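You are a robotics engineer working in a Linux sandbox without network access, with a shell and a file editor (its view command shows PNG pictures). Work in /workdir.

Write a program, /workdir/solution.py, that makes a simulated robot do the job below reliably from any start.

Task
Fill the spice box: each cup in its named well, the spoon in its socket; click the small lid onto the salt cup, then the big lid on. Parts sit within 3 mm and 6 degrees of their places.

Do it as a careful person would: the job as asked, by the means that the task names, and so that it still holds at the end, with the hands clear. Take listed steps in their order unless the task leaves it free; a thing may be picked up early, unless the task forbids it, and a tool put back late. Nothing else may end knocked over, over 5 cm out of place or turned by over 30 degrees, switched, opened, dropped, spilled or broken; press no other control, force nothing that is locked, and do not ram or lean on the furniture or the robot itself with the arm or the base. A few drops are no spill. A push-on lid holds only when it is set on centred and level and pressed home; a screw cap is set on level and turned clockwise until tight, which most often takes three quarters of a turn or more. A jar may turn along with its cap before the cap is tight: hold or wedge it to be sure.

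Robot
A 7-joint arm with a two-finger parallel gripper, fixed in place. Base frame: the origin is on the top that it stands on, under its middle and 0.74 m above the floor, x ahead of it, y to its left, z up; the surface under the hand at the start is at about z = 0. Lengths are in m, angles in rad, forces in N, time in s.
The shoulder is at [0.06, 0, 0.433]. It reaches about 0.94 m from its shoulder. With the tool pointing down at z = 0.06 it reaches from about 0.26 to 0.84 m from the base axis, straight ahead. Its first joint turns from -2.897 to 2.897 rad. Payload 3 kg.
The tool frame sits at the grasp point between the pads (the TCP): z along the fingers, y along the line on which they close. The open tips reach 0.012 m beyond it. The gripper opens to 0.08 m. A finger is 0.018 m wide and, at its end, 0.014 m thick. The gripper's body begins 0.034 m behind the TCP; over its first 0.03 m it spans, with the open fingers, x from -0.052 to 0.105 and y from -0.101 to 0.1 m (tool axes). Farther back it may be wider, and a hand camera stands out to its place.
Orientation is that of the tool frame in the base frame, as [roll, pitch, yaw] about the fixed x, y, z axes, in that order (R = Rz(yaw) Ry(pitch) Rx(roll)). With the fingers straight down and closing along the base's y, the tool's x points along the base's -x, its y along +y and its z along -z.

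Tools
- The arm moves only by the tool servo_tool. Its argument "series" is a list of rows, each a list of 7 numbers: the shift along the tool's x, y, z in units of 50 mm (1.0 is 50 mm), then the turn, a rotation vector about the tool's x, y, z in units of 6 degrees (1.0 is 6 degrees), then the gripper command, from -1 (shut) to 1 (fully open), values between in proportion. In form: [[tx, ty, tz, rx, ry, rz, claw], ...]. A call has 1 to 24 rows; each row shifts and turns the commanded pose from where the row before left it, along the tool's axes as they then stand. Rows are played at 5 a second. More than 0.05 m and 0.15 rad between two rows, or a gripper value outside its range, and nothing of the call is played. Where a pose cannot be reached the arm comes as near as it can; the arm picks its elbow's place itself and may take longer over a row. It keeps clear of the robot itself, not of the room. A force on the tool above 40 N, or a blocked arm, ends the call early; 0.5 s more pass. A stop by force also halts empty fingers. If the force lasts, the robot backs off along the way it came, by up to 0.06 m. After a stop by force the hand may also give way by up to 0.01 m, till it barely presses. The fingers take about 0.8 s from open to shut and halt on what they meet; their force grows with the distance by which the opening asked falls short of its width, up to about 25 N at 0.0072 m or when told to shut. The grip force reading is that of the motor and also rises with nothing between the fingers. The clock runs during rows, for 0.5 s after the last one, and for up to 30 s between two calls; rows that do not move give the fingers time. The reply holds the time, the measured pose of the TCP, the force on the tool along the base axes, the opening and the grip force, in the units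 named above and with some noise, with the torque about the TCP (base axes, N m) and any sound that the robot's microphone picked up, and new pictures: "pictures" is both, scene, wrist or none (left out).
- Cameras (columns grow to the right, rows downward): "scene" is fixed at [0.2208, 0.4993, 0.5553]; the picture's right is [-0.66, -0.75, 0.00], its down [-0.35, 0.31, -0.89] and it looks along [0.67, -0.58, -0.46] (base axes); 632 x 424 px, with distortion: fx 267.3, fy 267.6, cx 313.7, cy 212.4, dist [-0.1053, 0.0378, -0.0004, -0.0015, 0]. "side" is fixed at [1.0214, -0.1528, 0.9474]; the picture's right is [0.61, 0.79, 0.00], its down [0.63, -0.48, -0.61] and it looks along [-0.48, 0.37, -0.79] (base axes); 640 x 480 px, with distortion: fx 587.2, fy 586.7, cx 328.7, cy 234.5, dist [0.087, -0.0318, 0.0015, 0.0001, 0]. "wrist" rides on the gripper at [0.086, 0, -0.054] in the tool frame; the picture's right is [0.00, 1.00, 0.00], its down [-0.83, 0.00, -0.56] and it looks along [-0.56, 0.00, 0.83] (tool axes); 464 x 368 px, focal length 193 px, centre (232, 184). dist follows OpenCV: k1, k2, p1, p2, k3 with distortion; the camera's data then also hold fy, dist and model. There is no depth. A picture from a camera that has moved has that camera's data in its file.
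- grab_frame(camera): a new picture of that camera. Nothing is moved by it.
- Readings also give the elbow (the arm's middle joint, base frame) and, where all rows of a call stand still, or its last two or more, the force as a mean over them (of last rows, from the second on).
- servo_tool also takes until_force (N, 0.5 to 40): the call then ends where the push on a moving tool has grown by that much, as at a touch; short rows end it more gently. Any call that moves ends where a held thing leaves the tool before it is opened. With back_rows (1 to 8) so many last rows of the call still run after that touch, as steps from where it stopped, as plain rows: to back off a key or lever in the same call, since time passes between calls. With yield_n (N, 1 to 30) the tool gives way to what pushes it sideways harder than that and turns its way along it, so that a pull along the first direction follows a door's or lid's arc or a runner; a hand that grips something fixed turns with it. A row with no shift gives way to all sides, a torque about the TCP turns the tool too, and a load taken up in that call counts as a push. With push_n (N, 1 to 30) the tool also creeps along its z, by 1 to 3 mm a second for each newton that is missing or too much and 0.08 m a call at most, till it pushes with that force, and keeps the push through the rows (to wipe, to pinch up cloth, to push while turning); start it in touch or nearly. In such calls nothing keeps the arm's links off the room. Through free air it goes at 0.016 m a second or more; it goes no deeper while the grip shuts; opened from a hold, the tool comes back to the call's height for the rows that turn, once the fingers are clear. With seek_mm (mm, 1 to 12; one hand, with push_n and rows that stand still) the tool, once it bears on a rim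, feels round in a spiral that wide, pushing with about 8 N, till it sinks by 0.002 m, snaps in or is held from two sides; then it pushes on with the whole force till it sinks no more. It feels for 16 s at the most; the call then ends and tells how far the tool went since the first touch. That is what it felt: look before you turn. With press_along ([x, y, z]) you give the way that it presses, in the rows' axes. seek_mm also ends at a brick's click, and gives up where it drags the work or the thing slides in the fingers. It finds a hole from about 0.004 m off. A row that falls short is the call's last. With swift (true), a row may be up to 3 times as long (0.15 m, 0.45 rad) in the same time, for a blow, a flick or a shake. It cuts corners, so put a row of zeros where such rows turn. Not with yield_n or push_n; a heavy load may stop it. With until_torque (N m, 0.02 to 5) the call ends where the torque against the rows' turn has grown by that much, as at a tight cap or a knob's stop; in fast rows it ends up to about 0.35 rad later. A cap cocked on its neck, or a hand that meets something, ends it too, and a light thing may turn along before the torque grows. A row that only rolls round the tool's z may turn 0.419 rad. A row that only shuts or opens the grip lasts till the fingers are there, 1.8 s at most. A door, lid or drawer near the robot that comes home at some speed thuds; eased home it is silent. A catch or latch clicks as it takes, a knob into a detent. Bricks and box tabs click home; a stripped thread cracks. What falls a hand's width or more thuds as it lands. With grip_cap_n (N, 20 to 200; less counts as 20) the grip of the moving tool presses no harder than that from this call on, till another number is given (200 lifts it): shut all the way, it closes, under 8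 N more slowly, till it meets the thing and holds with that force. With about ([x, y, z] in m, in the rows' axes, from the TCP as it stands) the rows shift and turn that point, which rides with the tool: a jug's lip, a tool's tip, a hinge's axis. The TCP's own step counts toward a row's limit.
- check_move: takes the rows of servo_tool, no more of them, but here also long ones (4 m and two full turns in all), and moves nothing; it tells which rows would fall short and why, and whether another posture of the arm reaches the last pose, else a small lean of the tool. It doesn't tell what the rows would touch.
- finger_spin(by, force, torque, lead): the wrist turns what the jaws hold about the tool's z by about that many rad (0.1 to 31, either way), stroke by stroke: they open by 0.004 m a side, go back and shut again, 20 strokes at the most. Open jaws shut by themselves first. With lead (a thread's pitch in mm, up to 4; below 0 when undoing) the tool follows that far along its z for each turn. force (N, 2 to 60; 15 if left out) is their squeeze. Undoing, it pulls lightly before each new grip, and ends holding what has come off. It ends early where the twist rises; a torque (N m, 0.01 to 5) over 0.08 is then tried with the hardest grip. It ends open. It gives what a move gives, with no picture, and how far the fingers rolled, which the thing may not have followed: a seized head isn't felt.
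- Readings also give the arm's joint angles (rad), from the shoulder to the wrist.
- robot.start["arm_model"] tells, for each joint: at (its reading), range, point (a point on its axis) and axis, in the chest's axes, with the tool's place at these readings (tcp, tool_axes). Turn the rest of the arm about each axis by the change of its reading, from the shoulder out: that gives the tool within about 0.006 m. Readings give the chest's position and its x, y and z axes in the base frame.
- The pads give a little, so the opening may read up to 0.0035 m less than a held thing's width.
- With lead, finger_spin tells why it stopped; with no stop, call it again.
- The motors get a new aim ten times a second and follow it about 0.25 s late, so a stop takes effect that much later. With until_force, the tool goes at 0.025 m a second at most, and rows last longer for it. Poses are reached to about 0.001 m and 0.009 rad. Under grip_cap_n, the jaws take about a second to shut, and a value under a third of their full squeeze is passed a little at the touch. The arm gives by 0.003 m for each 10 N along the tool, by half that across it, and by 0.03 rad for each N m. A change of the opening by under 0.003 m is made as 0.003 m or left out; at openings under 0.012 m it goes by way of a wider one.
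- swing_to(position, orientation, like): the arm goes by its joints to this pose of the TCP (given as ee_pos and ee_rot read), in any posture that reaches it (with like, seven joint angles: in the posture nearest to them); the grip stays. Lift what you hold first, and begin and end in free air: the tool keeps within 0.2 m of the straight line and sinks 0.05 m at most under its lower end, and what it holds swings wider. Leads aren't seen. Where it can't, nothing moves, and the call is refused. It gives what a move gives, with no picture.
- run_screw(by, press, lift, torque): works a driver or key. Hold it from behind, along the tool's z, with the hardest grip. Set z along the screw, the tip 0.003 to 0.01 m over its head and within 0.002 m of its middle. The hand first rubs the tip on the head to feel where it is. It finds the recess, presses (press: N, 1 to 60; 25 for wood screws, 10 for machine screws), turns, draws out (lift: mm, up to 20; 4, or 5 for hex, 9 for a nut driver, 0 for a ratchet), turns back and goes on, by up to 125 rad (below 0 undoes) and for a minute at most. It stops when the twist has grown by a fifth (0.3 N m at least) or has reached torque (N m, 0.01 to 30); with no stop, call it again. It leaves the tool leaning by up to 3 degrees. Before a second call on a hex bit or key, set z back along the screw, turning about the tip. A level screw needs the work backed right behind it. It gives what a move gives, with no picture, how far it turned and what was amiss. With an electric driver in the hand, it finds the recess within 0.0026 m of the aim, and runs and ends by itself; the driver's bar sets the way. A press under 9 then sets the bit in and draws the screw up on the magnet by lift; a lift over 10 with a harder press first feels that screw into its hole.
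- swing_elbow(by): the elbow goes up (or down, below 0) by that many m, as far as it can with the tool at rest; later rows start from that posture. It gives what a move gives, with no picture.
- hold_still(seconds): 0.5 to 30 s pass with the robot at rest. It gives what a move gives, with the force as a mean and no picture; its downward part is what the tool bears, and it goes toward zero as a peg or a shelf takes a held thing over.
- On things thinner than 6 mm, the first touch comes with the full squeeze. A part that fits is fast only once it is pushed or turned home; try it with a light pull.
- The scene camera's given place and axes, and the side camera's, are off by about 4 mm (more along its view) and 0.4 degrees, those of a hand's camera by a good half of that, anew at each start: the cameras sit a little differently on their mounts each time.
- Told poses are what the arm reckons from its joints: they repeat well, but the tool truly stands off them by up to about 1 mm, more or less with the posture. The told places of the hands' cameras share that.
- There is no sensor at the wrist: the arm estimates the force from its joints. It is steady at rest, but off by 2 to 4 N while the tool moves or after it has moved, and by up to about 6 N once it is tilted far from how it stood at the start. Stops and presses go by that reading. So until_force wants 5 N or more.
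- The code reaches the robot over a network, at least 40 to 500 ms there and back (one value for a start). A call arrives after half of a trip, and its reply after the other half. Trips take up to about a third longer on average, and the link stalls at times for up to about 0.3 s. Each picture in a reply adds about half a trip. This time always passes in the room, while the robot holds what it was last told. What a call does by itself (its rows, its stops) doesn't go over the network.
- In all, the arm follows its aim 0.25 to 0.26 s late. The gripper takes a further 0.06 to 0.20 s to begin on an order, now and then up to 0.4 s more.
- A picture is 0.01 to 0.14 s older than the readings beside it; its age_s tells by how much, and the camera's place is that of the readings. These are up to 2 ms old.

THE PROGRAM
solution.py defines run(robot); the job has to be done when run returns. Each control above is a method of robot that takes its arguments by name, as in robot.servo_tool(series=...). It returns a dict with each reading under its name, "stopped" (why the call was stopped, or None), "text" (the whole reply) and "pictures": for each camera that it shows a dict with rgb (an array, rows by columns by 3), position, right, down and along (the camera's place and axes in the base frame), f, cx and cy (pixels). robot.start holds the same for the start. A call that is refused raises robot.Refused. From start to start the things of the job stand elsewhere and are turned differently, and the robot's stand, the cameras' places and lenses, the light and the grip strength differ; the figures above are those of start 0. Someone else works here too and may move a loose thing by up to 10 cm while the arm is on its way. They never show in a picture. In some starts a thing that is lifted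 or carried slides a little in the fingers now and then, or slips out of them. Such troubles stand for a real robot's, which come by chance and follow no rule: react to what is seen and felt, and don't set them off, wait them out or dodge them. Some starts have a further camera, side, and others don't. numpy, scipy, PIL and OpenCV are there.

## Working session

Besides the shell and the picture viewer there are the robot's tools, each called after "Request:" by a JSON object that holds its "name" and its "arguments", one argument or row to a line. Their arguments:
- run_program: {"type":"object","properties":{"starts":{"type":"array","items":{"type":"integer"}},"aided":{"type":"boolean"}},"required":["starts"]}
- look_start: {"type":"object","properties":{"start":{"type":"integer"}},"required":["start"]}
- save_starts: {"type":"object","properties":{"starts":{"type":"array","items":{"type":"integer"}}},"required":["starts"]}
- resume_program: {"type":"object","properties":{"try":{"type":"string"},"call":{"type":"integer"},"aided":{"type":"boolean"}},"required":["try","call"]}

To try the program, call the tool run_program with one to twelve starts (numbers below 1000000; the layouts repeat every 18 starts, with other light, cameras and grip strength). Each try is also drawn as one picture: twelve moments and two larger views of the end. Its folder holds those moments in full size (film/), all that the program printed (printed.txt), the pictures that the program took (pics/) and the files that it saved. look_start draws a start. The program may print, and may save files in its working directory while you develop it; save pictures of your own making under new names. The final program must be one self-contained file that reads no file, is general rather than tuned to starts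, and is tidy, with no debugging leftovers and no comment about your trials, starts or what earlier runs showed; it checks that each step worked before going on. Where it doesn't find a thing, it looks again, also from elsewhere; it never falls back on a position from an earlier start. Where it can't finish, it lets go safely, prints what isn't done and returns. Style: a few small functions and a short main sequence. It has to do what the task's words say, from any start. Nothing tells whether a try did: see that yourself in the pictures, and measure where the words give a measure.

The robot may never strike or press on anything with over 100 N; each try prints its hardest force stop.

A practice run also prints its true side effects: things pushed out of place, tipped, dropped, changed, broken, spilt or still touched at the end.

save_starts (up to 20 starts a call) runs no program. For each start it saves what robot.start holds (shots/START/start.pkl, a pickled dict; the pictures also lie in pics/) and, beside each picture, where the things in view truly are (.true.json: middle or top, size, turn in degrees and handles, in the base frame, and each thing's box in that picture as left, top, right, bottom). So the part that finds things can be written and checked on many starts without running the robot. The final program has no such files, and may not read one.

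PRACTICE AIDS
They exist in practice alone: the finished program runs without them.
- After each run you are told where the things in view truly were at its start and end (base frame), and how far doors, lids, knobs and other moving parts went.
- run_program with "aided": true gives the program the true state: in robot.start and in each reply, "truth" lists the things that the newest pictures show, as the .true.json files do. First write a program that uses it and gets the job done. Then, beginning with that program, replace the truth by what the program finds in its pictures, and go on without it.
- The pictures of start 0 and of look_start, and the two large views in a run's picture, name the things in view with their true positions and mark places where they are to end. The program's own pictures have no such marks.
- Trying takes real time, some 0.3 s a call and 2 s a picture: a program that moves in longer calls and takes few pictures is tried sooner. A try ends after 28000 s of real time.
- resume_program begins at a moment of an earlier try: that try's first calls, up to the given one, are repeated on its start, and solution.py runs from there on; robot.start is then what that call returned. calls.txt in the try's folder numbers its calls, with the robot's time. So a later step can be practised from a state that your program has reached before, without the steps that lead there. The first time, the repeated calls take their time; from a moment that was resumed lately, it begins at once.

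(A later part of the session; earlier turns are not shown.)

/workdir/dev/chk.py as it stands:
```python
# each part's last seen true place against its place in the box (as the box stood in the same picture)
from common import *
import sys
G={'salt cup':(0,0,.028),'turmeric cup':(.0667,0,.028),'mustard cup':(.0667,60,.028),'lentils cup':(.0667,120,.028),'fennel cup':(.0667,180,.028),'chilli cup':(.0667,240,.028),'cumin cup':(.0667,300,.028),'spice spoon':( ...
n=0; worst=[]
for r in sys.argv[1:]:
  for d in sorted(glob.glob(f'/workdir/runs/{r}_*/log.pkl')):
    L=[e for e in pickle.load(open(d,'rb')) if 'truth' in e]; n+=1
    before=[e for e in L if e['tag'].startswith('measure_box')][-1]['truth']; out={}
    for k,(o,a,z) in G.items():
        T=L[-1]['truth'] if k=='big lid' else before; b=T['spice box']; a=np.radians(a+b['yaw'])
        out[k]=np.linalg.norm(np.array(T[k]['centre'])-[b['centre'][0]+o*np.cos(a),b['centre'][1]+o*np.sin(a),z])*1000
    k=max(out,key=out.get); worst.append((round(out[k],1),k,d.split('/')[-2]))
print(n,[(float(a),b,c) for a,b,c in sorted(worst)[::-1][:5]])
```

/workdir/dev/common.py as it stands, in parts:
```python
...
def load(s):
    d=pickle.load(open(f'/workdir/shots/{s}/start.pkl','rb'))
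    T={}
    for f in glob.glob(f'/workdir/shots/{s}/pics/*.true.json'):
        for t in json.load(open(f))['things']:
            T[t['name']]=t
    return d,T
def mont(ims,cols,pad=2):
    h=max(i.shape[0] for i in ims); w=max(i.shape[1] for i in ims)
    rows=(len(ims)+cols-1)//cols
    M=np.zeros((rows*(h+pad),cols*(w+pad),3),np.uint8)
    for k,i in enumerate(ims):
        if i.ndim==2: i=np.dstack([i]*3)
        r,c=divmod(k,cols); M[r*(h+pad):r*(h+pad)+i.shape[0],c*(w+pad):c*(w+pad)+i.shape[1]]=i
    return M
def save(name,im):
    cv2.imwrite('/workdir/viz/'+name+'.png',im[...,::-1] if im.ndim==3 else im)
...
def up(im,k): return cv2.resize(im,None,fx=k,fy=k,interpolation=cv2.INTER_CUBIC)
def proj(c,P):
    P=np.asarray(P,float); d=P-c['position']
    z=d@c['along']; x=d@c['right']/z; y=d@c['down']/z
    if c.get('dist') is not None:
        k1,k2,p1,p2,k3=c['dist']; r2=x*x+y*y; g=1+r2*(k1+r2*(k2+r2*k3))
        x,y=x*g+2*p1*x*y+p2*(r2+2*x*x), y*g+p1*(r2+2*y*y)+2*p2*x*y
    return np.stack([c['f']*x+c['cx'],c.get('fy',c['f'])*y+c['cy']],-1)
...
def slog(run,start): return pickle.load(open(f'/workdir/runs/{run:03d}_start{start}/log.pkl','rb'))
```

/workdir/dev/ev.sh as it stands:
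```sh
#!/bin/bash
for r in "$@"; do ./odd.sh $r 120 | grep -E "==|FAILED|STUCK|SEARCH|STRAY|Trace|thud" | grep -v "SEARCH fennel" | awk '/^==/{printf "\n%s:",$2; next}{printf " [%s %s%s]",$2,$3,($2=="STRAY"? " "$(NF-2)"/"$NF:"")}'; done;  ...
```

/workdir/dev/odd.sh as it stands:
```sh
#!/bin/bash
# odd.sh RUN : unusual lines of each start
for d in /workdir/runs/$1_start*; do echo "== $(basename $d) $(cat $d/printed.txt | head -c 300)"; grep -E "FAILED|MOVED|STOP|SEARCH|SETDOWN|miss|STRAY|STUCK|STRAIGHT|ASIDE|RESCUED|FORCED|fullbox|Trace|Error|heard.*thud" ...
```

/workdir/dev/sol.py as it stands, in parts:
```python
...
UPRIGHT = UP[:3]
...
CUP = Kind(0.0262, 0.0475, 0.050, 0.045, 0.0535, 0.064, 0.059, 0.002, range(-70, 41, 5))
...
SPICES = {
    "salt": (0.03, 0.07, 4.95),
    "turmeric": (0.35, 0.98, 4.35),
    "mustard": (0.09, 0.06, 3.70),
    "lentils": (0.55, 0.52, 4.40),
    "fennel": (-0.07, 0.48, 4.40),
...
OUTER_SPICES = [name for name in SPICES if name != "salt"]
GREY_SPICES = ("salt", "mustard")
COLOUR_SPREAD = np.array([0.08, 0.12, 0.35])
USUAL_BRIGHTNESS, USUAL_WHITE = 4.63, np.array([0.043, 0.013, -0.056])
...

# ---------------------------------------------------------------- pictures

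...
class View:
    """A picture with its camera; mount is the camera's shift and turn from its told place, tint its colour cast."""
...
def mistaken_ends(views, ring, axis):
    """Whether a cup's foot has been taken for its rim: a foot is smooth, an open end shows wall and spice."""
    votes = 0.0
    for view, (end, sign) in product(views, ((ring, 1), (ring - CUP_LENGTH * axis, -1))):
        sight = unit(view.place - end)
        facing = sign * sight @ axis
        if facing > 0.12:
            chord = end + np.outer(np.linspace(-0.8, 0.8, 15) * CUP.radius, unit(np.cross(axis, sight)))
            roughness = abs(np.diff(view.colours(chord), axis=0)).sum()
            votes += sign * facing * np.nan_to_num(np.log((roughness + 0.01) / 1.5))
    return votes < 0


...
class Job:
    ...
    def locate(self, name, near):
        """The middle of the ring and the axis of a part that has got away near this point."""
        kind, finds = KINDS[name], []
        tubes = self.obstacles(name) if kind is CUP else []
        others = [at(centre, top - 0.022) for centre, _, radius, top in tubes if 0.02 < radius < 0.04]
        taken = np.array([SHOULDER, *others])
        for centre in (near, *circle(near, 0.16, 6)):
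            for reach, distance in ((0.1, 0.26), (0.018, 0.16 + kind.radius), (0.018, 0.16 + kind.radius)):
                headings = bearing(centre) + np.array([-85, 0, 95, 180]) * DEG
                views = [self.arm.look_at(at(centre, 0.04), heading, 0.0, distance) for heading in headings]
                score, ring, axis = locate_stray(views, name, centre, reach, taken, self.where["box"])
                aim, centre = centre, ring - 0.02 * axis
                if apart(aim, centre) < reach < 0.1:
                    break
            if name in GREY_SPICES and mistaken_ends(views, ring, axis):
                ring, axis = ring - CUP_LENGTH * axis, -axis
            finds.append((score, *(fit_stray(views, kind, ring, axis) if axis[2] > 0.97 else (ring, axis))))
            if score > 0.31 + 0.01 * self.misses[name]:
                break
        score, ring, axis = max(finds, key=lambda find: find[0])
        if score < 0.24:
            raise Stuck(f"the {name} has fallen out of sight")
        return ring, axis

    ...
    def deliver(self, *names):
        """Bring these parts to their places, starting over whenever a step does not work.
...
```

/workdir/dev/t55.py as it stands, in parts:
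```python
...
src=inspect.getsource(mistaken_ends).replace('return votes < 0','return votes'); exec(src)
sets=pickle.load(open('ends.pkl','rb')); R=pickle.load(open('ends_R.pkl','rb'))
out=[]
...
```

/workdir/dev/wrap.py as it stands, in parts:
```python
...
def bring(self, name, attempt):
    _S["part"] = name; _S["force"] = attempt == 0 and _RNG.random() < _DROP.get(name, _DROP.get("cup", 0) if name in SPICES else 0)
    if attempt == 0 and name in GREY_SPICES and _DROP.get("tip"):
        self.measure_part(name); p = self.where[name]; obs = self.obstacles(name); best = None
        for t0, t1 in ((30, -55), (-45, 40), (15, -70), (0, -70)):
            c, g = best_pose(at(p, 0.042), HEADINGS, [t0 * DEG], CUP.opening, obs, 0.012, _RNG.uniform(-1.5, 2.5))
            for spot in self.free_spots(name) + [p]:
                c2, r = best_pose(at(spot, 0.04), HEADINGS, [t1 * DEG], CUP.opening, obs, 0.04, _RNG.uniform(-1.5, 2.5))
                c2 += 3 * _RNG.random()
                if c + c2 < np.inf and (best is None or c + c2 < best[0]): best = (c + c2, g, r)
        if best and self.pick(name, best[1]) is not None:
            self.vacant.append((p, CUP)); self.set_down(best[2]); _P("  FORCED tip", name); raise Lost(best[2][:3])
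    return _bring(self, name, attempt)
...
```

Request:
{"name": "run_program", "arguments": {
  "starts": [432,434,435,439,442,444,448,449],
  "aided": true
}}

```text
start 432: the program ran to its end; ended at 420 s after 209 calls; force stops 0; side effects: none; picture: runs/050_start432/film.png
truly, at the start (base frame, m): spice box middle [0.553, 0.28, 0.027], turned 46.0 degrees; salt cup middle [0.37, -0.073, 0.026], turned 45.0 degrees; turmeric cup middle [0.422, 0.115, 0.026], turned 45.0 degrees; mustard cup middle [0.31, -0.133, 0.026], turned 45.0 degrees; lentils cup middle [0.362, 0.055, 0.026], turned 45.0 degrees; fennel cup middle [0.242, -0.065, 0.026], turned 45.0 degrees; chilli cup middle [0.302, -0.005, 0.026], turned 45.0 degrees; cumin cup middle [0.43, -0.013, 0.026], turned 45.0 degrees; spice spoon middle [0.491, 0.117, 0.032], turned 45.0 degrees; small lid middle [0.491, 0.046, 0.015], turned 45.0 degrees; big lid middle [0.813, 0.408, 0.024], turned 33.0 degrees; blue tray middle [0.375, 0.0, 0.014], turned 45.0 degrees
truly, at the end (base frame, m): spice box middle [0.553, 0.28, 0.027], turned 46.0 degrees; salt cup middle [0.553, 0.28, 0.028], turned 90.0 degrees; turmeric cup middle [0.6, 0.328, 0.028], turned 60.0 degrees; mustard cup middle [0.534, 0.344, 0.028], turned 33.0 degrees; lentils cup middle [0.488, 0.297, 0.028], turned 70.0 degrees; fennel cup middle [0.505, 0.232, 0.028], turned 110.0 degrees; chilli cup middle [0.571, 0.215, 0.028], turned 111.0 degrees; cumin cup middle [0.617, 0.264, 0.028], turned 70.0 degrees; spice spoon middle [0.491, 0.34, 0.034], turned 47.0 degrees; small lid middle [0.553, 0.28, 0.053], turned 70.0 degrees; big lid middle [0.553, 0.28, 0.068], turned -122.0 degrees; blue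 tray middle [0.375, -0.001, 0.014], turned 45.0 degrees

start 434: the program ran to its end; ended at 396 s after 208 calls; force stops 0; side effects: none; picture: runs/050_start434/film.png
truly, at the start (base frame, m): spice box middle [0.531, 0.302, 0.027], turned 56.0 degrees; salt cup middle [0.334, -0.037, 0.026], turned 45.0 degrees; turmeric cup middle [0.387, 0.151, 0.026], turned 45.0 degrees; mustard cup middle [0.274, -0.098, 0.026], turned 45.0 degrees; lentils cup middle [0.327, 0.091, 0.026], turned 45.0 degrees; fennel cup middle [0.206, -0.03, 0.026], turned 45.0 degrees; chilli cup middle [0.267, 0.03, 0.026], turned 45.0 degrees; cumin cup middle [0.395, 0.023, 0.026], turned 45.0 degrees; spice spoon middle [0.456, 0.152, 0.032], turned 45.0 degrees; small lid middle [0.456, 0.081, 0.015], turned 45.0 degrees; big lid middle [0.744, 0.467, 0.024], turned 52.0 degrees; blue tray middle [0.339, 0.035, 0.014], turned 45.0 degrees
truly, at the end (base frame, m): spice box middle [0.53, 0.302, 0.027], turned 56.0 degrees; salt cup middle [0.53, 0.302, 0.028], turned 86.0 degrees; turmeric cup middle [0.567, 0.357, 0.028], turned 55.0 degrees; mustard cup middle [0.5, 0.363, 0.028], turned 55.0 degrees; lentils cup middle [0.463, 0.307, 0.028], turned 65.0 degrees; fennel cup middle [0.492, 0.246, 0.028], turned -122.0 degrees; chilli cup middle [0.56, 0.242, 0.028], turned 140.0 degrees; cumin cup middle [0.596, 0.298, 0.028], turned 75.0 degrees; spice spoon middle [0.459, 0.35, 0.034], turned 57.0 degrees; small lid middle [0.53, 0.302, 0.053], turned 65.0 degrees; big lid middle [0.53, 0.302, 0.068], turned -108.0 degrees; blue tray middle [0.34, 0.035, 0.014], turned 45.0 degrees

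start 435: the program ran to its end; ended at 625 s after 274 calls; force stops 0; side effects: none; picture: runs/050_start435/film.png
truly, at the start (base frame, m): spice box middle [0.35, 0.04, 0.027], turned 140.0 degrees; salt cup middle [0.705, -0.188, 0.026], turned 131.0 degrees; turmeric cup middle [0.521, -0.124, 0.026], turned 131.0 degrees; mustard cup middle [0.761, -0.252, 0.026], turned 131.0 degrees; lentils cup middle [0.577, -0.188, 0.026], turned 131.0 degrees; fennel cup middle [0.689, -0.316, 0.026], turned 131.0 degrees; chilli cup middle [0.633, -0.252, 0.026], turned 131.0 degrees; cumin cup middle [0.649, -0.125, 0.026], turned 131.0 degrees; spice spoon middle [0.524, -0.055, 0.032], turned 131.0 degrees; small lid middle [0.594, -0.059, 0.015], turned 131.0 degrees; big lid middle [0.165, 0.271, 0.024], turned 123.0 degrees; blue tray middle [0.632, -0.179, 0.014], turned 131.0 degrees
truly, at the end (base frame, m): spice box middle [0.349, 0.041, 0.027], turned 140.0 degrees; salt cup middle [0.348, 0.041, 0.028], turned 156.0 degrees; turmeric cup middle [0.297, 0.085, 0.028], turned 165.0 degrees; mustard cup middle [0.285, 0.019, 0.028], turned 82.0 degrees; lentils cup middle [0.337, -0.026, 0.028], turned 124.0 degrees; fennel cup middle [0.399, -0.002, 0.028], turned 155.0 degrees; chilli cup middle [0.411, 0.065, 0.028], turned 167.0 degrees; cumin cup middle [0.36, 0.106, 0.028], turned 170.0 degrees; spice spoon middle [0.293, -0.025, 0.034], turned 142.0 degrees; small lid middle [0.348, 0.041, 0.053], turned 146.0 degrees; big lid middle [0.349, 0.041, 0.068], turned -13.0 degrees; blue tray middle [0.633, -0.179, 0.014], turned 131.0 degrees

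start 439: the program ran to its end; ended at 475 s after 226 calls; force stops 0; side effects: none; picture: runs/050_start439/film.png
truly, at the start (base frame, m): spice box middle [0.505, -0.258, 0.027], turned -1.0 degrees; salt cup middle [0.093, -0.358, 0.026], turned -2.0 degrees; turmeric cup middle [0.267, -0.269, 0.026], turned -2.0 degrees; mustard cup middle [0.008, -0.355, 0.026], turned -2.0 degrees; lentils cup middle [0.182, -0.266, 0.026], turned -2.0 degrees; fennel cup middle [0.012, -0.259, 0.026], turned -2.0 degrees; chilli cup middle [0.097, -0.262, 0.026], turned -2.0 degrees; cumin cup middle [0.178, -0.362, 0.026], turned -2.0 degrees; spice spoon middle [0.315, -0.319, 0.032], turned -2.0 degrees; small lid middle [0.263, -0.367, 0.015], turned -2.0 degrees; big lid middle [0.77, -0.272, 0.024], turned -9.0 degrees
truly, at the end (base frame, m): spice box middle [0.504, -0.26, 0.027], turned -2.0 degrees; salt cup middle [0.505, -0.26, 0.028], turned 55.0 degrees; turmeric cup middle [0.571, -0.262, 0.028], turned 23.0 degrees; mustard cup middle [0.539, -0.203, 0.028], turned 73.0 degrees; lentils cup middle [0.472, -0.2, 0.028], turned 37.0 degrees; fennel cup middle [0.437, -0.258, 0.028], turned 62.0 degrees; chilli cup middle [0.469, -0.317, 0.028], turned 42.0 degrees; cumin cup middle [0.537, -0.318, 0.028], turned 36.0 degrees; spice spoon middle [0.506, -0.173, 0.034], turned 0.0 degrees; small lid middle [0.505, -0.26, 0.053], turned 30.0 degrees; big lid middle [0.504, -0.26, 0.068], turned -19.0 degrees; blue tray middle [0.15, -0.313, 0.014], turned -3.0 degrees

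start 442: the program ran to its end; ended at 594 s after 258 calls; force stops 0; side effects: none; picture: runs/050_start442/film.png
truly, at the start (base frame, m): spice box middle [0.557, 0.14, 0.027], turned 46.0 degrees; salt cup middle [0.334, -0.179, 0.026], turned 45.0 degrees; turmeric cup middle [0.387, 0.009, 0.026], turned 45.0 degrees; mustard cup middle [0.274, -0.239, 0.026], turned 45.0 degrees; lentils cup middle [0.327, -0.051, 0.026], turned 45.0 degrees; fennel cup middle [0.206, -0.171, 0.026], turned 45.0 degrees; chilli cup middle [0.267, -0.111, 0.026], turned 45.0 degrees; cumin cup middle [0.395, -0.119, 0.026], turned 45.0 degrees; spice spoon middle [0.456, 0.011, 0.032], turned 45.0 degrees; small lid middle [0.456, -0.06, 0.015], turned 45.0 degrees; big lid middle [0.795, 0.309, 0.024], turned 26.0 degrees; blue tray middle [0.339, -0.106, 0.014], turned 45.0 degrees
truly, at the end (base frame, m): spice box middle [0.556, 0.141, 0.027], turned 46.0 degrees; salt cup middle [0.556, 0.14, 0.028], turned 96.0 degrees; turmeric cup middle [0.602, 0.19, 0.028], turned 65.0 degrees; mustard cup middle [0.537, 0.204, 0.028], turned 116.0 degrees; lentils cup middle [0.49, 0.156, 0.028], turned 73.0 degrees; fennel cup middle [0.51, 0.091, 0.028], turned 100.0 degrees; chilli cup middle [0.574, 0.076, 0.028], turned 82.0 degrees; cumin cup middle [0.621, 0.125, 0.028], turned 70.0 degrees; spice spoon middle [0.494, 0.199, 0.034], turned 47.0 degrees; small lid middle [0.556, 0.14, 0.053], turned 71.0 degrees; big lid middle [0.556, 0.141, 0.068], turned 22.0 degrees; blue tray middle [0.339, -0.106, 0.014], turned 45.0 degrees

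start 444: the program ran to its end; ended at 559 s after 242 calls; force stops 0; side effects: none; picture: runs/050_start444/film.png
truly, at the start (base frame, m): spice box middle [0.316, 0.278, 0.027], turned -159.0 degrees; salt cup middle [0.724, 0.356, 0.026], turned 174.0 degrees; turmeric cup middle [0.545, 0.277, 0.026], turned 174.0 degrees; mustard cup middle [0.808, 0.347, 0.026], turned 174.0 degrees; lentils cup middle [0.629, 0.269, 0.026], turned 174.0 degrees; fennel cup middle [0.799, 0.252, 0.026], turned 174.0 degrees; chilli cup middle [0.714, 0.26, 0.026], turned 174.0 degrees; cumin cup middle [0.639, 0.364, 0.026], turned 174.0 degrees; spice spoon middle [0.5, 0.33, 0.032], turned 174.0 degrees; small lid middle [0.555, 0.375, 0.015], turned 174.0 degrees; big lid middle [0.023, 0.31, 0.024], turned 173.0 degrees; blue tray middle [0.664, 0.313, 0.014], turned 174.0 degrees
truly, at the end (base frame, m): spice box middle [0.316, 0.278, 0.027], turned -159.0 degrees; salt cup middle [0.316, 0.278, 0.028], turned -166.0 degrees; turmeric cup middle [0.253, 0.254, 0.028], turned -162.0 degrees; mustard cup middle [0.305, 0.211, 0.028], turned 55.0 degrees; lentils cup middle [0.369, 0.236, 0.028], turned 134.0 degrees; fennel cup middle [0.378, 0.302, 0.028], turned -161.0 degrees; chilli cup middle [0.325, 0.345, 0.028], turned -154.0 degrees; cumin cup middle [0.263, 0.32, 0.028], turned -161.0 degrees; spice spoon middle [0.347, 0.198, 0.034], turned -160.0 degrees; small lid middle [0.316, 0.278, 0.053], turned -176.0 degrees; big lid middle [0.316, 0.278, 0.068], turned 3.0 degrees; blue tray middle [0.664, 0.313, 0.014], turned 174.0 degrees

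start 448: the program ran to its end; ended at 735 s after 298 calls; force stops 0; side effects: none; picture: runs/050_start448/film.png
truly, at the start (base frame, m): spice box middle [0.544, 0.225, 0.027], turned 38.0 degrees; salt cup middle [0.324, -0.12, 0.026], turned 47.0 degrees; turmeric cup middle [0.371, 0.07, 0.026], turned 47.0 degrees; mustard cup middle [0.266, -0.182, 0.026], turned 47.0 degrees; lentils cup middle [0.312, 0.008, 0.026], turned 47.0 degrees; fennel cup middle [0.196, -0.116, 0.026], turned 47.0 degrees; chilli cup middle [0.254, -0.054, 0.026], turned 47.0 degrees; cumin cup middle [0.382, -0.058, 0.026], turned 47.0 degrees; spice spoon middle [0.44, 0.074, 0.032], turned 47.0 degrees; small lid middle [0.442, 0.003, 0.015], turned 47.0 degrees; big lid middle [0.753, 0.406, 0.024], turned 43.0 degrees; blue tray middle [0.327, -0.047, 0.014], turned 47.0 degrees
truly, at the end (base frame, m): spice box middle [0.544, 0.225, 0.027], turned 38.0 degrees; salt cup middle [0.543, 0.224, 0.028], turned 97.0 degrees; turmeric cup middle [0.597, 0.266, 0.028], turned 62.0 degrees; mustard cup middle [0.534, 0.29, 0.028], turned 121.0 degrees; lentils cup middle [0.481, 0.25, 0.028], turned 76.0 degrees; fennel cup middle [0.491, 0.183, 0.028], turned 92.0 degrees; chilli cup middle [0.554, 0.158, 0.028], turned 122.0 degrees; cumin cup middle [0.383, -0.058, 0.026], turned 80.0 degrees; spice spoon middle [0.44, 0.074, 0.032], turned 47.0 degrees; small lid middle [0.442, 0.003, 0.015], turned 47.0 degrees; big lid middle [0.753, 0.406, 0.024], turned 43.0 degrees; blue tray middle [0.327, -0.047, 0.014], turned 47.0 degrees
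Stopped: the cumin is nowhere to be seen. Not in place: cumin, spoon, small lid, big lid.

start 449: the program ran to its end; ended at 632 s after 293 calls; force stops 0; side effects: none; picture: runs/050_start449/film.png
truly, at the start (base frame, m): spice box middle [0.257, -0.519, 0.027], turned -40.0 degrees; salt cup middle [-0.073, -0.299, 0.026], turned -45.0 degrees; turmeric cup middle [0.115, -0.351, 0.026], turned -45.0 degrees; mustard cup middle [-0.133, -0.239, 0.026], turned -45.0 degrees; lentils cup middle [0.055, -0.291, 0.026], turned -45.0 degrees; fennel cup middle [-0.065, -0.171, 0.026], turned -45.0 degrees; chilli cup middle [-0.005, -0.231, 0.026], turned -45.0 degrees; cumin cup middle [-0.013, -0.359, 0.026], turned -45.0 degrees; spice spoon middle [0.117, -0.421, 0.032], turned -45.0 degrees; small lid middle [0.046, -0.421, 0.015], turned -45.0 degrees; big lid middle [0.424, -0.734, 0.024], turned -32.0 degrees; blue tray middle [0.0, -0.304, 0.014], turned -45.0 degrees
truly, at the end (base frame, m): spice box middle [0.257, -0.518, 0.027], turned -40.0 degrees; salt cup middle [0.257, -0.518, 0.028], turned 1.0 degrees; turmeric cup middle [0.309, -0.561, 0.028], turned -30.0 degrees; mustard cup middle [0.319, -0.495, 0.028], turned 20.0 degrees; lentils cup middle [0.267, -0.452, 0.028], turned -20.0 degrees; fennel cup middle [0.204, -0.475, 0.028], turned 10.0 degrees; chilli cup middle [0.194, -0.541, 0.028], turned -105.0 degrees; cumin cup middle [0.245, -0.583, 0.028], turned -15.0 degrees; spice spoon middle [0.312, -0.452, 0.034], turned -39.0 degrees; small lid middle [0.257, -0.518, 0.053], turned 67.0 degrees; big lid middle [0.257, -0.518, 0.068], turned 96.0 degrees; blue tray middle [-0.001, -0.305,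 0.014], turned -45.0 degrees
```

```bash
cd /workdir/dev; ./ev.sh 050; python3 chk.py 050
```

```text
050_start432: [box FAILED] [pick FAILED]
050_start434: [SEARCH spoon] [box FAILED] [pick FAILED]
050_start435: [STRAY lentils 1/0] [box FAILED] [seat FAILED] [box FAILED]
050_start439: [STRAY big 0/0] [STRAY big 1/0]
050_start442: [STRAY chilli 17/19] [STRAY chilli 1/0] [STRAY big 0/0]
050_start444: [STRAY lentils 0/0] [STRAY big 15/16] [STRAY big 0/0]
050_start448: [box FAILED] [STRAY cumin 9/180] [STRAY cumin 3/180] [SEARCH cumin] [SEARCH cumin] [SEARCH cumin] [STUCK the] [STUCK the] [STUCK the] [STUCK the]
050_start449: [box FAILED] [STRAY small 7/11] [STRAY small 1/0] [STRAY big 16/17] [STRAY big 0/0]Traceback (most recent call last):
  File "/workdir/dev/chk.py", line 9, in <module>
    before=[e for e in L if e['tag'].startswith('measure_box')][-1]['truth']; out={}
           ~~~~~~~~~~~~~~~~~~~~~~~~~~~~~~~~~~~~~~~~~~~~~~~~~~~~^^^^
IndexError: list index out of range
```

```bash
cd /workdir/dev; grep -v "resync" ../runs/050_start448/dbg.txt | grep -E "cumin|FORCED|STUCK|SETDOWN" | cut -c1-130 | head -24; cat > t61.py <<'E'
from common import *
from sol import *
import inspect
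exec(inspect.getsource(mistaken_ends).replace('return votes < 0','return votes'))
L=slog(50,448); t=0; ims=[]; E=[]
for e in L:
    t=e.get('t',t)
    if e.get('pictures') and 'locate' in e['tag']:
        c=e['pictures']['wrist']; p=np.array(e['truth']['cumin cup']['centre']); u,v=proj(c,p); E.append(e)
        ims.append(up(cv2.getRectSubPix(c['rgb'],(84,84),(float(u),float(v))),2))
print([e['n'] for e in E])
save('a',mont(ims,8))
for k in range(0,len(E),4):
    v=[View(e['pictures']['wrist'],e['mount'],235) for e in E[k:k+4]]; print(mistaken_ends(v,np.array(E[k+3]['truth']['cumin cup']['centre'])+[0,0,0.021],UPRIGHT))
sets=pickle.load(open('ends.pkl','rb')); out=[]
for s in sets:
    if s['truth'].get('tilt',0)<3:
        out.append((round(float(mistaken_ends([View(p,s['mount'],235) for p in s['pics'][4:]],np.array(s['truth']['centre'])+[0,0,0.0215],UPRIGHT)),2),s['name']))
print(len(out),sorted(out)[:8])
E
python3 t61.py
```

```text
  41.3 SURVEY {'turmeric': 39, 'mustard': 99, 'lentils': 159, 'fennel': 219, 'chilli': 279, 'cumin': 339, 'spoon': 129}
  92.6 PART cumin [ 0.3826 -0.0575  0.0474] err [0.6 0.5] sup 1.00
 102.5   FORCED drop at row 5 of 15
 130.7   stray 0.30 cumin [ 0.5395 -0.0955  0.0405] err [ 1.  0. -3.] lean 2 true 180
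 170.3   stray 0.31 cumin [ 0.5391 -0.0955  0.0417] err [ 0.  0. -2.] lean 2 true 180
 170.3   STRAY cumin [ 0.5395 -0.097   0.0382] err [-0.  2. -5.] lean 9 true 180
 210.8   SETDOWN [ 0.3826 -0.0575  0.0475] h+15 t+0 r0.328
 210.8   RESCUED cumin False
 234.3   stray 0.38 cumin [ 0.3831 -0.0581  0.0469] err [ 1. -0. -1.] lean 1 true 180
 273.4   stray 0.38 cumin [ 0.3835 -0.058   0.0459] err [ 1. -0. -2.] lean 2 true 180
 273.4   STRAY cumin [ 0.3828 -0.0588  0.0431] err [ 0.  0. -4.] lean 3 true 180
 273.4   RESCUED cumin False
 318.1   SEARCH cumin [ 0.2697 -0.1917  0.0431]
 343.6   SEARCH cumin [ 0.2727 -0.1917  0.0431]
 374.7   SEARCH cumin [ 0.2697 -0.1917  0.0431]
 421.4   STUCK the cumin is nowhere to be seen
 641.0   STUCK the cumin is nowhere to be seen
 688.8   STUCK the cumin is nowhere to be seen
 732.0   STUCK the cumin is nowhere to be seen
[47, 49, 51, 53, 56, 58, 60, 62, 73, 75, 77, 79, 82, 84, 86, 88]
-4.726097519872006
-2.197667437301172
-3.120222698223342
-2.0993329684915127
143 [(0.0, 'fennel'), (0.0, 'fennel'), (0.0, 'fennel'), (0.45, 'fennel'), (1.5, 'fennel'), (1.61, 'fennel'), (1.77, 'fennel'), (2.03, 'mustard')]
```

View /workdir/viz/a.png

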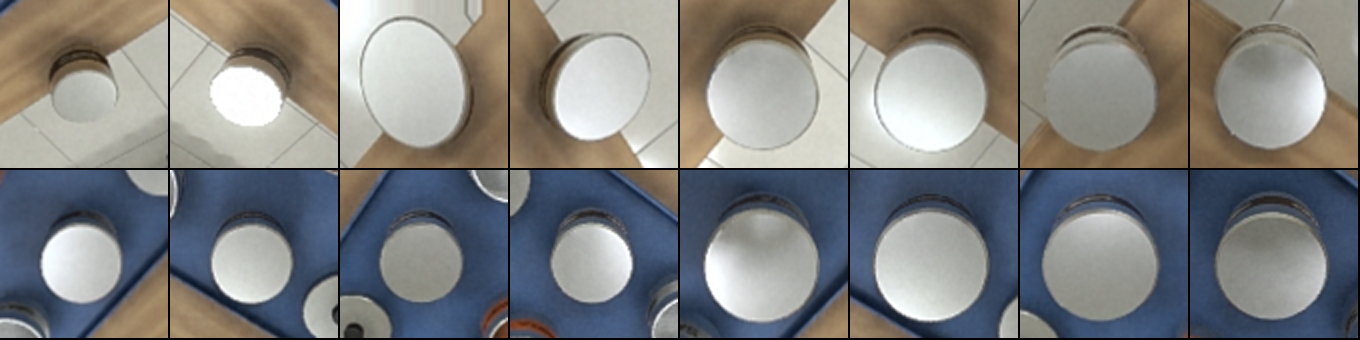

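```bash
cd /workdir/dev; python3 - <<'E'
s=open('sol.py').read()
def rep(a,b,n=1):
    global s
    assert s.count(a)==n,(s.count(a),a)
    s=s.replace(a,b)
rep('GREY_SPICES = ("salt", "mustard")\n','DULL_SPICES = ("salt", "mustard", "cumin")  # their colour does not tell a lying cup\'s rim from its foot\n')
rep('            if name in GREY_SPICES and mistaken_ends(views, ring, axis):\n','            if kind is CUP and (name in DULL_SPICES or axis[2] > 0.8) and mistaken_ends(views, ring, axis):\n')
open('sol.py','w').write(s)
E
sed -i 's/name in GREY_SPICES and _DROP.get("tip")/name in _DROP.get("tip", ())/' wrap.py; awk 'length>120' sol.py; sed -n '44,46p' ../runs/050_start448/calls.txt
cat > body448.txt <<'E'
job.bench = job.where["box"]; job.site = list(job.where.values())
job.vacant = [(job.where[n], CUP) for n in job.placed + ["cumin"]]
arm.claw = 0.5
job.lost["cumin"] = arm.pose[:3]
job.deliver(*[n for n in SPICES if n not in job.placed])
E
python3 res.py 50 448 45 body448.txt "tmax=3500"
```

```text
44 107.2 s servo_tool
45 109.0 s servo_tool
46 112.7 s servo_tool
```

Request:
{"name": "resume_program", "arguments": {
  "try": "050_start448",
  "call": 45,
  "aided": true
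}}

```text
start 448: the program ran to its end; ended at 596 s after 158 calls; force stops 0; side effects: none; picture: runs/051_start448/film.png
truly, at the start (base frame, m): spice box middle [0.544, 0.225, 0.027], turned 38.0 degrees; salt cup middle [0.324, -0.12, 0.026], turned 47.0 degrees; turmeric cup middle [0.371, 0.07, 0.026], turned 47.0 degrees; mustard cup middle [0.266, -0.182, 0.026], turned 47.0 degrees; lentils cup middle [0.312, 0.008, 0.026], turned 47.0 degrees; fennel cup middle [0.196, -0.116, 0.026], turned 47.0 degrees; chilli cup middle [0.254, -0.054, 0.026], turned 47.0 degrees; cumin cup middle [0.382, -0.058, 0.026], turned 47.0 degrees; spice spoon middle [0.44, 0.074, 0.032], turned 47.0 degrees; small lid middle [0.442, 0.003, 0.015], turned 47.0 degrees; big lid middle [0.753, 0.406, 0.024], turned 43.0 degrees; blue tray middle [0.327, -0.047, 0.014], turned 47.0 degrees
truly, at the end (base frame, m): spice box middle [0.544, 0.225, 0.027], turned 38.0 degrees; salt cup middle [0.543, 0.225, 0.028], turned 97.0 degrees; turmeric cup middle [0.597, 0.266, 0.028], turned 62.0 degrees; mustard cup middle [0.534, 0.29, 0.028], turned 121.0 degrees; lentils cup middle [0.482, 0.25, 0.028], turned 77.0 degrees; fennel cup middle [0.492, 0.183, 0.028], turned 91.0 degrees; chilli cup middle [0.553, 0.158, 0.028], turned 117.0 degrees; cumin cup middle [0.606, 0.201, 0.028], turned -159.0 degrees; spice spoon middle [0.44, 0.074, 0.032], turned 47.0 degrees; small lid middle [0.442, 0.003, 0.015], turned 47.0 degrees; big lid middle [0.753, 0.406, 0.024], turned 43.0 degrees; blue tray middle [0.327, -0.047, 0.014], turned 47.0 degrees
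```

```bash
grep -v resync /workdir/runs/051_start448/dbg.txt | grep -E "cumin|STUCK|SETDOWN|ASIDE|FAILED" | cut -c1-130 | head -30
```

```text
 130.7   stray 0.29 cumin [ 0.54   -0.0968  0.0003] err [ 2. -0. -0.] lean 178 true 180
 169.7   stray 0.32 cumin [ 0.5388 -0.0954  0.0418] err [-0.  0. -2.] lean 3 true 180
 169.7   STRAY cumin [ 0.5368 -0.0964  0.0009] err [-0.  0.  0.] lean 177 true 180
 169.7   ASIDE [ 0.5385 -0.0955  0.0408] h+36 t+20 r0.488 -> [ 0.3813 -0.0588  0.033 ] h+5 t-45 r0.327
 205.0   MOVED cumin cup [0.364, -0.059, 0.037] [0.375, -0.063, 0.031]
 206.6   SETDOWN [ 0.3813 -0.0588  0.033 ] h+5 t-45 r0.327
 206.6   RESCUED cumin False
 230.2   stray 0.41 cumin [ 0.3556 -0.0623  0.0296] err [2. 0. 0.] lean 94 true 90
 269.1   stray 0.43 cumin [ 0.3536 -0.0629  0.0314] err [0. 0. 0.] lean 90 true 90
 269.1   STRAY cumin [ 0.3536 -0.0629  0.0314] err [0. 0. 0.] lean 90 true 90
 269.1   ASIDE [ 0.3586 -0.0631  0.0364] h+17 t+10 r0.305 -> [ 0.3813 -0.0588  0.0475] h+0 t-55 r0.327
 305.7   MOVED cumin cup [0.383, -0.062, 0.035] [0.395, -0.065, 0.026]
 307.1   SETDOWN [ 0.3813 -0.0588  0.0475] h+0 t-55 r0.327
 307.1   RESCUED cumin False
 330.6   stray 0.43 cumin [ 0.3942 -0.0641  0.0441] err [ 0.  1. -3.] lean 3 true 0
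 368.2   stray 0.45 cumin [ 0.394  -0.064   0.0457] err [-1.  1. -2.] lean 1 true 0
 368.2   STRAY cumin [ 0.395  -0.0645  0.0465] err [-0.  0. -1.] lean 0 true 0
 368.2   RESCUED cumin False
 391.4 PART cumin [ 0.3949 -0.065   0.0465] err [-0.1 -0. ] sup 1.00
```

```bash
cd /workdir/dev; cp sol.py sol_v14.py; cp sol.py ../solution.py; python3 -m pyflakes ../solution.py 2>&1 | head; python3 -m py_compile ../solution.py; grep -nE "open\(|truth|pickle|print\(|import " ../solution.py; wc -l ../solution.py; ls ../runs/041_start5012
```

```text
python3.13: No module named pyflakes
10:from collections import namedtuple
11:from contextlib import suppress
12:from itertools import product
14:import cv2
15:import numpy as np
16:from scipy.ndimage import gaussian_filter1d, maximum_filter
17:from scipy.optimize import least_squares, linear_sum_assignment
18:from scipy.signal import fftconvolve
19:from scipy.spatial.transform import Rotation
1127:        print(f"Stopped: {trouble}. Not in place: {', '.join(left)}.")
1128 ../solution.py
calls.txt
film
film.png
pics
printed.txt
solution.py
```

Request:
{"name": "run_program", "arguments": {
  "starts": [5013,5014,5015,5016,5017,5018,5019,5020,5021]
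}}

```text
start 5013: the program ran to its end; ended at 393 s after 198 calls; force stops 0; side effects: none; picture: runs/052_start5013/film.png
truly, at the start (base frame, m): spice box middle [0.541, 0.244, 0.027], turned 51.0 degrees; salt cup middle [0.312, -0.117, 0.026], turned 39.0 degrees; turmeric cup middle [0.385, 0.064, 0.026], turned 39.0 degrees; mustard cup middle [0.245, -0.17, 0.026], turned 39.0 degrees; lentils cup middle [0.318, 0.011, 0.026], turned 39.0 degrees; fennel cup middle [0.185, -0.095, 0.026], turned 39.0 degrees; chilli cup middle [0.252, -0.042, 0.026], turned 39.0 degrees; cumin cup middle [0.378, -0.064, 0.026], turned 39.0 degrees; spice spoon middle [0.454, 0.058, 0.032], turned 39.0 degrees; small lid middle [0.446, -0.013, 0.015], turned 39.0 degrees; big lid middle [0.728, 0.422, 0.024], turned 45.0 degrees
truly, at the end (base frame, m): spice box middle [0.541, 0.244, 0.027], turned 51.0 degrees; salt cup middle [0.541, 0.243, 0.028], turned 88.0 degrees; turmeric cup middle [0.584, 0.296, 0.028], turned 60.0 degrees; mustard cup middle [0.517, 0.306, 0.028], turned 125.0 degrees; lentils cup middle [0.475, 0.254, 0.028], turned 69.0 degrees; fennel cup middle [0.499, 0.191, 0.028], turned 73.0 degrees; chilli cup middle [0.565, 0.181, 0.028], turned 134.0 degrees; cumin cup middle [0.607, 0.233, 0.028], turned 93.0 degrees; spice spoon middle [0.474, 0.297, 0.034], turned 51.0 degrees; small lid middle [0.541, 0.243, 0.053], turned 70.0 degrees; big lid middle [0.541, 0.244, 0.068], turned 40.0 degrees; blue tray middle [0.326, -0.046, 0.014], turned 38.0 degrees

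start 5014: the program ran to its end; ended at 377 s after 181 calls; force stops 0; side effects: none; picture: runs/052_start5014/film.png
truly, at the start (base frame, m): spice box middle [0.557, 0.141, 0.027], turned 46.0 degrees; salt cup middle [0.334, -0.179, 0.026], turned 45.0 degrees; turmeric cup middle [0.387, 0.009, 0.026], turned 45.0 degrees; mustard cup middle [0.274, -0.239, 0.026], turned 45.0 degrees; lentils cup middle [0.327, -0.051, 0.026], turned 45.0 degrees; fennel cup middle [0.207, -0.171, 0.026], turned 45.0 degrees; chilli cup middle [0.267, -0.111, 0.026], turned 45.0 degrees; cumin cup middle [0.395, -0.119, 0.026], turned 45.0 degrees; spice spoon middle [0.456, 0.011, 0.032], turned 45.0 degrees; small lid middle [0.456, -0.06, 0.015], turned 45.0 degrees; big lid middle [0.795, 0.31, 0.024], turned 26.0 degrees; blue tray middle [0.339, -0.106, 0.014], turned 45.0 degrees
truly, at the end (base frame, m): spice box middle [0.557, 0.141, 0.027], turned 46.0 degrees; salt cup middle [0.557, 0.142, 0.028], turned 95.0 degrees; turmeric cup middle [0.604, 0.19, 0.028], turned 65.0 degrees; mustard cup middle [0.539, 0.206, 0.028], turned 115.0 degrees; lentils cup middle [0.492, 0.158, 0.028], turned 75.0 degrees; fennel cup middle [0.51, 0.093, 0.028], turned 95.0 degrees; chilli cup middle [0.576, 0.076, 0.028], turned 125.0 degrees; cumin cup middle [0.622, 0.124, 0.028], turned 10.0 degrees; spice spoon middle [0.495, 0.201, 0.034], turned 46.0 degrees; small lid middle [0.557, 0.142, 0.053], turned 71.0 degrees; big lid middle [0.557, 0.141, 0.068], turned 31.0 degrees; blue tray middle [0.339, -0.106, 0.014], turned 45.0 degrees

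start 5015: the program ran to its end; ended at 576 s after 243 calls; force stops 0; side effects: none; picture: runs/052_start5015/film.png
truly, at the start (base frame, m): spice box middle [0.523, 0.313, 0.027], turned 49.0 degrees; salt cup middle [0.334, -0.037, 0.026], turned 45.0 degrees; turmeric cup middle [0.387, 0.151, 0.026], turned 45.0 degrees; mustard cup middle [0.274, -0.098, 0.026], turned 45.0 degrees; lentils cup middle [0.327, 0.091, 0.026], turned 45.0 degrees; fennel cup middle [0.206, -0.03, 0.026], turned 45.0 degrees; chilli cup middle [0.267, 0.03, 0.026], turned 45.0 degrees; cumin cup middle [0.395, 0.023, 0.026], turned 45.0 degrees; spice spoon middle [0.456, 0.152, 0.032], turned 45.0 degrees; small lid middle [0.456, 0.081, 0.015], turned 45.0 degrees; big lid middle [0.734, 0.476, 0.024], turned 46.0 degrees; blue tray middle [0.339, 0.035, 0.014], turned 45.0 degrees
truly, at the end (base frame, m): spice box middle [0.523, 0.314, 0.027], turned 49.0 degrees; salt cup middle [0.523, 0.314, 0.028], turned 85.0 degrees; turmeric cup middle [0.567, 0.364, 0.028], turned 59.0 degrees; mustard cup middle [0.501, 0.376, 0.028], turned 50.0 degrees; lentils cup middle [0.457, 0.327, 0.028], turned 65.0 degrees; fennel cup middle [0.478, 0.263, 0.028], turned -75.0 degrees; chilli cup middle [0.544, 0.249, 0.028], turned 130.0 degrees; cumin cup middle [0.589, 0.3, 0.028], turned 80.0 degrees; spice spoon middle [0.458, 0.37, 0.034], turned 49.0 degrees; small lid middle [0.523, 0.314, 0.053], turned 70.0 degrees; big lid middle [0.523, 0.314, 0.068], turned -99.0 degrees; blue tray middle [0.339, 0.035, 0.014], turned 45.0 degrees

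start 5016: the program ran to its end; ended at 430 s after 223 calls; force stops 0; side effects: none; picture: runs/052_start5016/film.png
truly, at the start (base frame, m): spice box middle [0.316, 0.278, 0.027], turned -159.0 degrees; salt cup middle [0.724, 0.356, 0.026], turned 174.0 degrees; turmeric cup middle [0.545, 0.277, 0.026], turned 174.0 degrees; mustard cup middle [0.808, 0.347, 0.026], turned 174.0 degrees; lentils cup middle [0.629, 0.269, 0.026], turned 174.0 degrees; fennel cup middle [0.799, 0.252, 0.026], turned 174.0 degrees; chilli cup middle [0.714, 0.26, 0.026], turned 174.0 degrees; cumin cup middle [0.639, 0.364, 0.026], turned 174.0 degrees; spice spoon middle [0.5, 0.33, 0.032], turned 174.0 degrees; small lid middle [0.555, 0.375, 0.015], turned 174.0 degrees; big lid middle [0.023, 0.31, 0.024], turned 173.0 degrees; blue tray middle [0.664, 0.313, 0.014], turned 174.0 degrees
truly, at the end (base frame, m): spice box middle [0.317, 0.279, 0.027], turned -159.0 degrees; salt cup middle [0.317, 0.278, 0.028], turned -166.0 degrees; turmeric cup middle [0.254, 0.255, 0.028], turned -160.0 degrees; mustard cup middle [0.306, 0.213, 0.028], turned 55.0 degrees; lentils cup middle [0.368, 0.237, 0.028], turned -176.0 degrees; fennel cup middle [0.378, 0.303, 0.028], turned -161.0 degrees; chilli cup middle [0.327, 0.344, 0.028], turned -155.0 degrees; cumin cup middle [0.265, 0.321, 0.028], turned -160.0 degrees; spice spoon middle [0.348, 0.199, 0.034], turned -158.0 degrees; small lid middle [0.317, 0.278, 0.053], turned -176.0 degrees; big lid middle [0.317, 0.279, 0.068], turned -7.0 degrees; blue tray middle [0.664, 0.315, 0.014], turned 174.0 degrees

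start 5017: the program ran to its end; ended at 428 s after 233 calls; force stops 0; side effects: none; picture: runs/052_start5017/film.png
truly, at the start (base frame, m): spice box middle [0.334, 0.306, 0.027], turned -176.0 degrees; salt cup middle [0.72, 0.372, 0.026], turned -175.0 degrees; turmeric cup middle [0.559, 0.262, 0.026], turned -175.0 degrees; mustard cup middle [0.804, 0.38, 0.026], turned -175.0 degrees; lentils cup middle [0.644, 0.269, 0.026], turned -175.0 degrees; fennel cup middle [0.813, 0.285, 0.026], turned -175.0 degrees; chilli cup middle [0.728, 0.277, 0.026], turned -175.0 degrees; cumin cup middle [0.635, 0.365, 0.026], turned -175.0 degrees; spice spoon middle [0.505, 0.305, 0.032], turned -175.0 degrees; small lid middle [0.55, 0.359, 0.015], turned -175.0 degrees; big lid middle [0.06, 0.293, 0.024], turned 173.0 degrees
truly, at the end (base frame, m): spice box middle [0.333, 0.307, 0.027], turned -177.0 degrees; salt cup middle [0.332, 0.307, 0.028], turned -155.0 degrees; turmeric cup middle [0.265, 0.303, 0.028], turned -146.0 degrees; mustard cup middle [0.302, 0.247, 0.028], turned 49.0 degrees; lentils cup middle [0.369, 0.25, 0.028], turned -160.0 degrees; fennel cup middle [0.399, 0.311, 0.028], turned 176.0 degrees; chilli cup middle [0.362, 0.367, 0.028], turned -144.0 degrees; cumin cup middle [0.296, 0.362, 0.028], turned -136.0 degrees; spice spoon middle [0.338, 0.221, 0.034], turned -177.0 degrees; small lid middle [0.332, 0.307, 0.053], turned -165.0 degrees; big lid middle [0.333, 0.307, 0.068], turned -17.0 degrees; blue tray middle [0.669, 0.321, 0.014], turned -175.0 degrees

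start 5018: the program ran to its end; ended at 364 s after 190 calls; force stops 0; side effects: none; picture: runs/052_start5018/film.png
truly, at the start (base frame, m): spice box middle [0.558, -0.258, 0.027], turned -3.0 degrees; salt cup middle [0.183, -0.306, 0.026], turned -3.0 degrees; turmeric cup middle [0.358, -0.22, 0.026], turned -3.0 degrees; mustard cup middle [0.098, -0.301, 0.026], turned -3.0 degrees; lentils cup middle [0.273, -0.215, 0.026], turned -3.0 degrees; fennel cup middle [0.103, -0.206, 0.026], turned -3.0 degrees; chilli cup middle [0.188, -0.21, 0.026], turned -3.0 degrees; cumin cup middle [0.267, -0.311, 0.026], turned -3.0 degrees; spice spoon middle [0.405, -0.271, 0.032], turned -3.0 degrees; small lid middle [0.352, -0.318, 0.015], turned -3.0 degrees; big lid middle [0.852, -0.262, 0.024], turned 6.0 degrees; blue tray middle [0.24, -0.261, 0.014], turned -3.0 degrees
truly, at the end (base frame, m): spice box middle [0.558, -0.258, 0.027], turned -3.0 degrees; salt cup middle [0.557, -0.258, 0.028], turned -34.0 degrees; turmeric cup middle [0.624, -0.262, 0.028], turned 7.0 degrees; mustard cup middle [0.594, -0.202, 0.028], turned 57.0 degrees; lentils cup middle [0.527, -0.198, 0.028], turned 17.0 degrees; fennel cup middle [0.49, -0.255, 0.028], turned 46.0 degrees; chilli cup middle [0.521, -0.314, 0.028], turned 52.0 degrees; cumin cup middle [0.588, -0.318, 0.028], turned 22.0 degrees; spice spoon middle [0.561, -0.172, 0.034], turned -3.0 degrees; small lid middle [0.557, -0.258, 0.053], turned 16.0 degrees; big lid middle [0.558, -0.258, 0.068], turned -4.0 degrees; blue tray middle [0.24, -0.261, 0.014], turned -3.0 degrees

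start 5019: the program ran to its end; ended at 316 s after 168 calls; force stops 0; side effects: none; picture: runs/052_start5019/film.png
truly, at the start (base frame, m): spice box middle [0.26, 0.492, 0.027], turned 91.0 degrees; salt cup middle [0.363, 0.11, 0.026], turned 90.0 degrees; turmeric cup middle [0.267, 0.28, 0.026], turned 90.0 degrees; mustard cup middle [0.363, 0.025, 0.026], turned 90.0 degrees; lentils cup middle [0.267, 0.195, 0.026], turned 90.0 degrees; fennel cup middle [0.267, 0.025, 0.026], turned 90.0 degrees; chilli cup middle [0.267, 0.11, 0.026], turned 90.0 degrees; cumin cup middle [0.363, 0.195, 0.026], turned 90.0 degrees; spice spoon middle [0.315, 0.33, 0.032], turned 90.0 degrees; small lid middle [0.365, 0.28, 0.015], turned 90.0 degrees; big lid middle [0.289, 0.76, 0.024], turned 106.0 degrees; blue tray middle [0.315, 0.165, 0.014], turned 90.0 degrees
truly, at the end (base frame, m): spice box middle [0.26, 0.492, 0.027], turned 91.0 degrees; salt cup middle [0.26, 0.492, 0.028], turned 139.0 degrees; turmeric cup middle [0.259, 0.559, 0.028], turned 104.0 degrees; mustard cup middle [0.202, 0.525, 0.028], turned 160.0 degrees; lentils cup middle [0.202, 0.457, 0.028], turned 105.0 degrees; fennel cup middle [0.261, 0.425, 0.028], turned 168.0 degrees; chilli cup middle [0.319, 0.459, 0.028], turned 164.0 degrees; cumin cup middle [0.317, 0.526, 0.028], turned 115.0 degrees; spice spoon middle [0.175, 0.491, 0.034], turned 92.0 degrees; small lid middle [0.26, 0.492, 0.053], turned 115.0 degrees; big lid middle [0.26, 0.492, 0.068], turned 100.0 degrees; blue tray middle [0.315, 0.165, 0.014], turned 90.0 degrees

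start 5020: the program ran to its end; ended at 361 s after 174 calls; force stops 0; side effects: none; picture: runs/052_start5020/film.png
truly, at the start (base frame, m): spice box middle [0.544, 0.225, 0.027], turned 38.0 degrees; salt cup middle [0.324, -0.12, 0.026], turned 47.0 degrees; turmeric cup middle [0.371, 0.07, 0.026], turned 47.0 degrees; mustard cup middle [0.266, -0.182, 0.026], turned 47.0 degrees; lentils cup middle [0.312, 0.008, 0.026], turned 47.0 degrees; fennel cup middle [0.196, -0.116, 0.026], turned 47.0 degrees; chilli cup middle [0.254, -0.054, 0.026], turned 47.0 degrees; cumin cup middle [0.382, -0.058, 0.026], turned 47.0 degrees; spice spoon middle [0.44, 0.074, 0.032], turned 47.0 degrees; small lid middle [0.442, 0.003, 0.015], turned 47.0 degrees; big lid middle [0.753, 0.406, 0.024], turned 43.0 degrees; blue tray middle [0.327, -0.047, 0.014], turned 47.0 degrees
truly, at the end (base frame, m): spice box middle [0.543, 0.224, 0.027], turned 38.0 degrees; salt cup middle [0.543, 0.225, 0.028], turned 96.0 degrees; turmeric cup middle [0.596, 0.265, 0.028], turned 60.0 degrees; mustard cup middle [0.534, 0.29, 0.028], turned 121.0 degrees; lentils cup middle [0.48, 0.25, 0.028], turned 76.0 degrees; fennel cup middle [0.49, 0.182, 0.028], turned 91.0 degrees; chilli cup middle [0.552, 0.157, 0.028], turned 117.0 degrees; cumin cup middle [0.604, 0.199, 0.028], turned 86.0 degrees; spice spoon middle [0.49, 0.292, 0.034], turned 38.0 degrees; small lid middle [0.543, 0.225, 0.053], turned 71.0 degrees; big lid middle [0.543, 0.224, 0.068], turned 37.0 degrees; blue tray middle [0.327, -0.047, 0.014], turned 47.0 degrees

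start 5021: the program ran to its end; ended at 320 s after 173 calls; force stops 0; side effects: none; picture: runs/052_start5021/film.png
truly, at the start (base frame, m): spice box middle [0.257, -0.519, 0.027], turned -40.0 degrees; salt cup middle [-0.073, -0.299, 0.026], turned -45.0 degrees; turmeric cup middle [0.115, -0.351, 0.026], turned -45.0 degrees; mustard cup middle [-0.133, -0.239, 0.026], turned -45.0 degrees; lentils cup middle [0.055, -0.291, 0.026], turned -45.0 degrees; fennel cup middle [-0.065, -0.171, 0.026], turned -45.0 degrees; chilli cup middle [-0.005, -0.231, 0.026], turned -45.0 degrees; cumin cup middle [-0.013, -0.359, 0.026], turned -45.0 degrees; spice spoon middle [0.117, -0.421, 0.032], turned -45.0 degrees; small lid middle [0.046, -0.421, 0.015], turned -45.0 degrees; big lid middle [0.424, -0.734, 0.024], turned -32.0 degrees
truly, at the end (base frame, m): spice box middle [0.258, -0.52, 0.027], turned -40.0 degrees; salt cup middle [0.258, -0.521, 0.028], turned -1.0 degrees; turmeric cup middle [0.309, -0.563, 0.028], turned -30.0 degrees; mustard cup middle [0.321, -0.497, 0.028], turned 20.0 degrees; lentils cup middle [0.27, -0.454, 0.028], turned -20.0 degrees; fennel cup middle [0.207, -0.477, 0.028], turned 10.0 degrees; chilli cup middle [0.194, -0.543, 0.028], turned -99.0 degrees; cumin cup middle [0.246, -0.586, 0.028], turned -11.0 degrees; spice spoon middle [0.313, -0.454, 0.034], turned -40.0 degrees; small lid middle [0.258, -0.521, 0.053], turned -21.0 degrees; big lid middle [0.258, -0.52, 0.068], turned 177.0 degrees; blue tray middle [0.0, -0.304, 0.014], turned -45.0 degrees
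```

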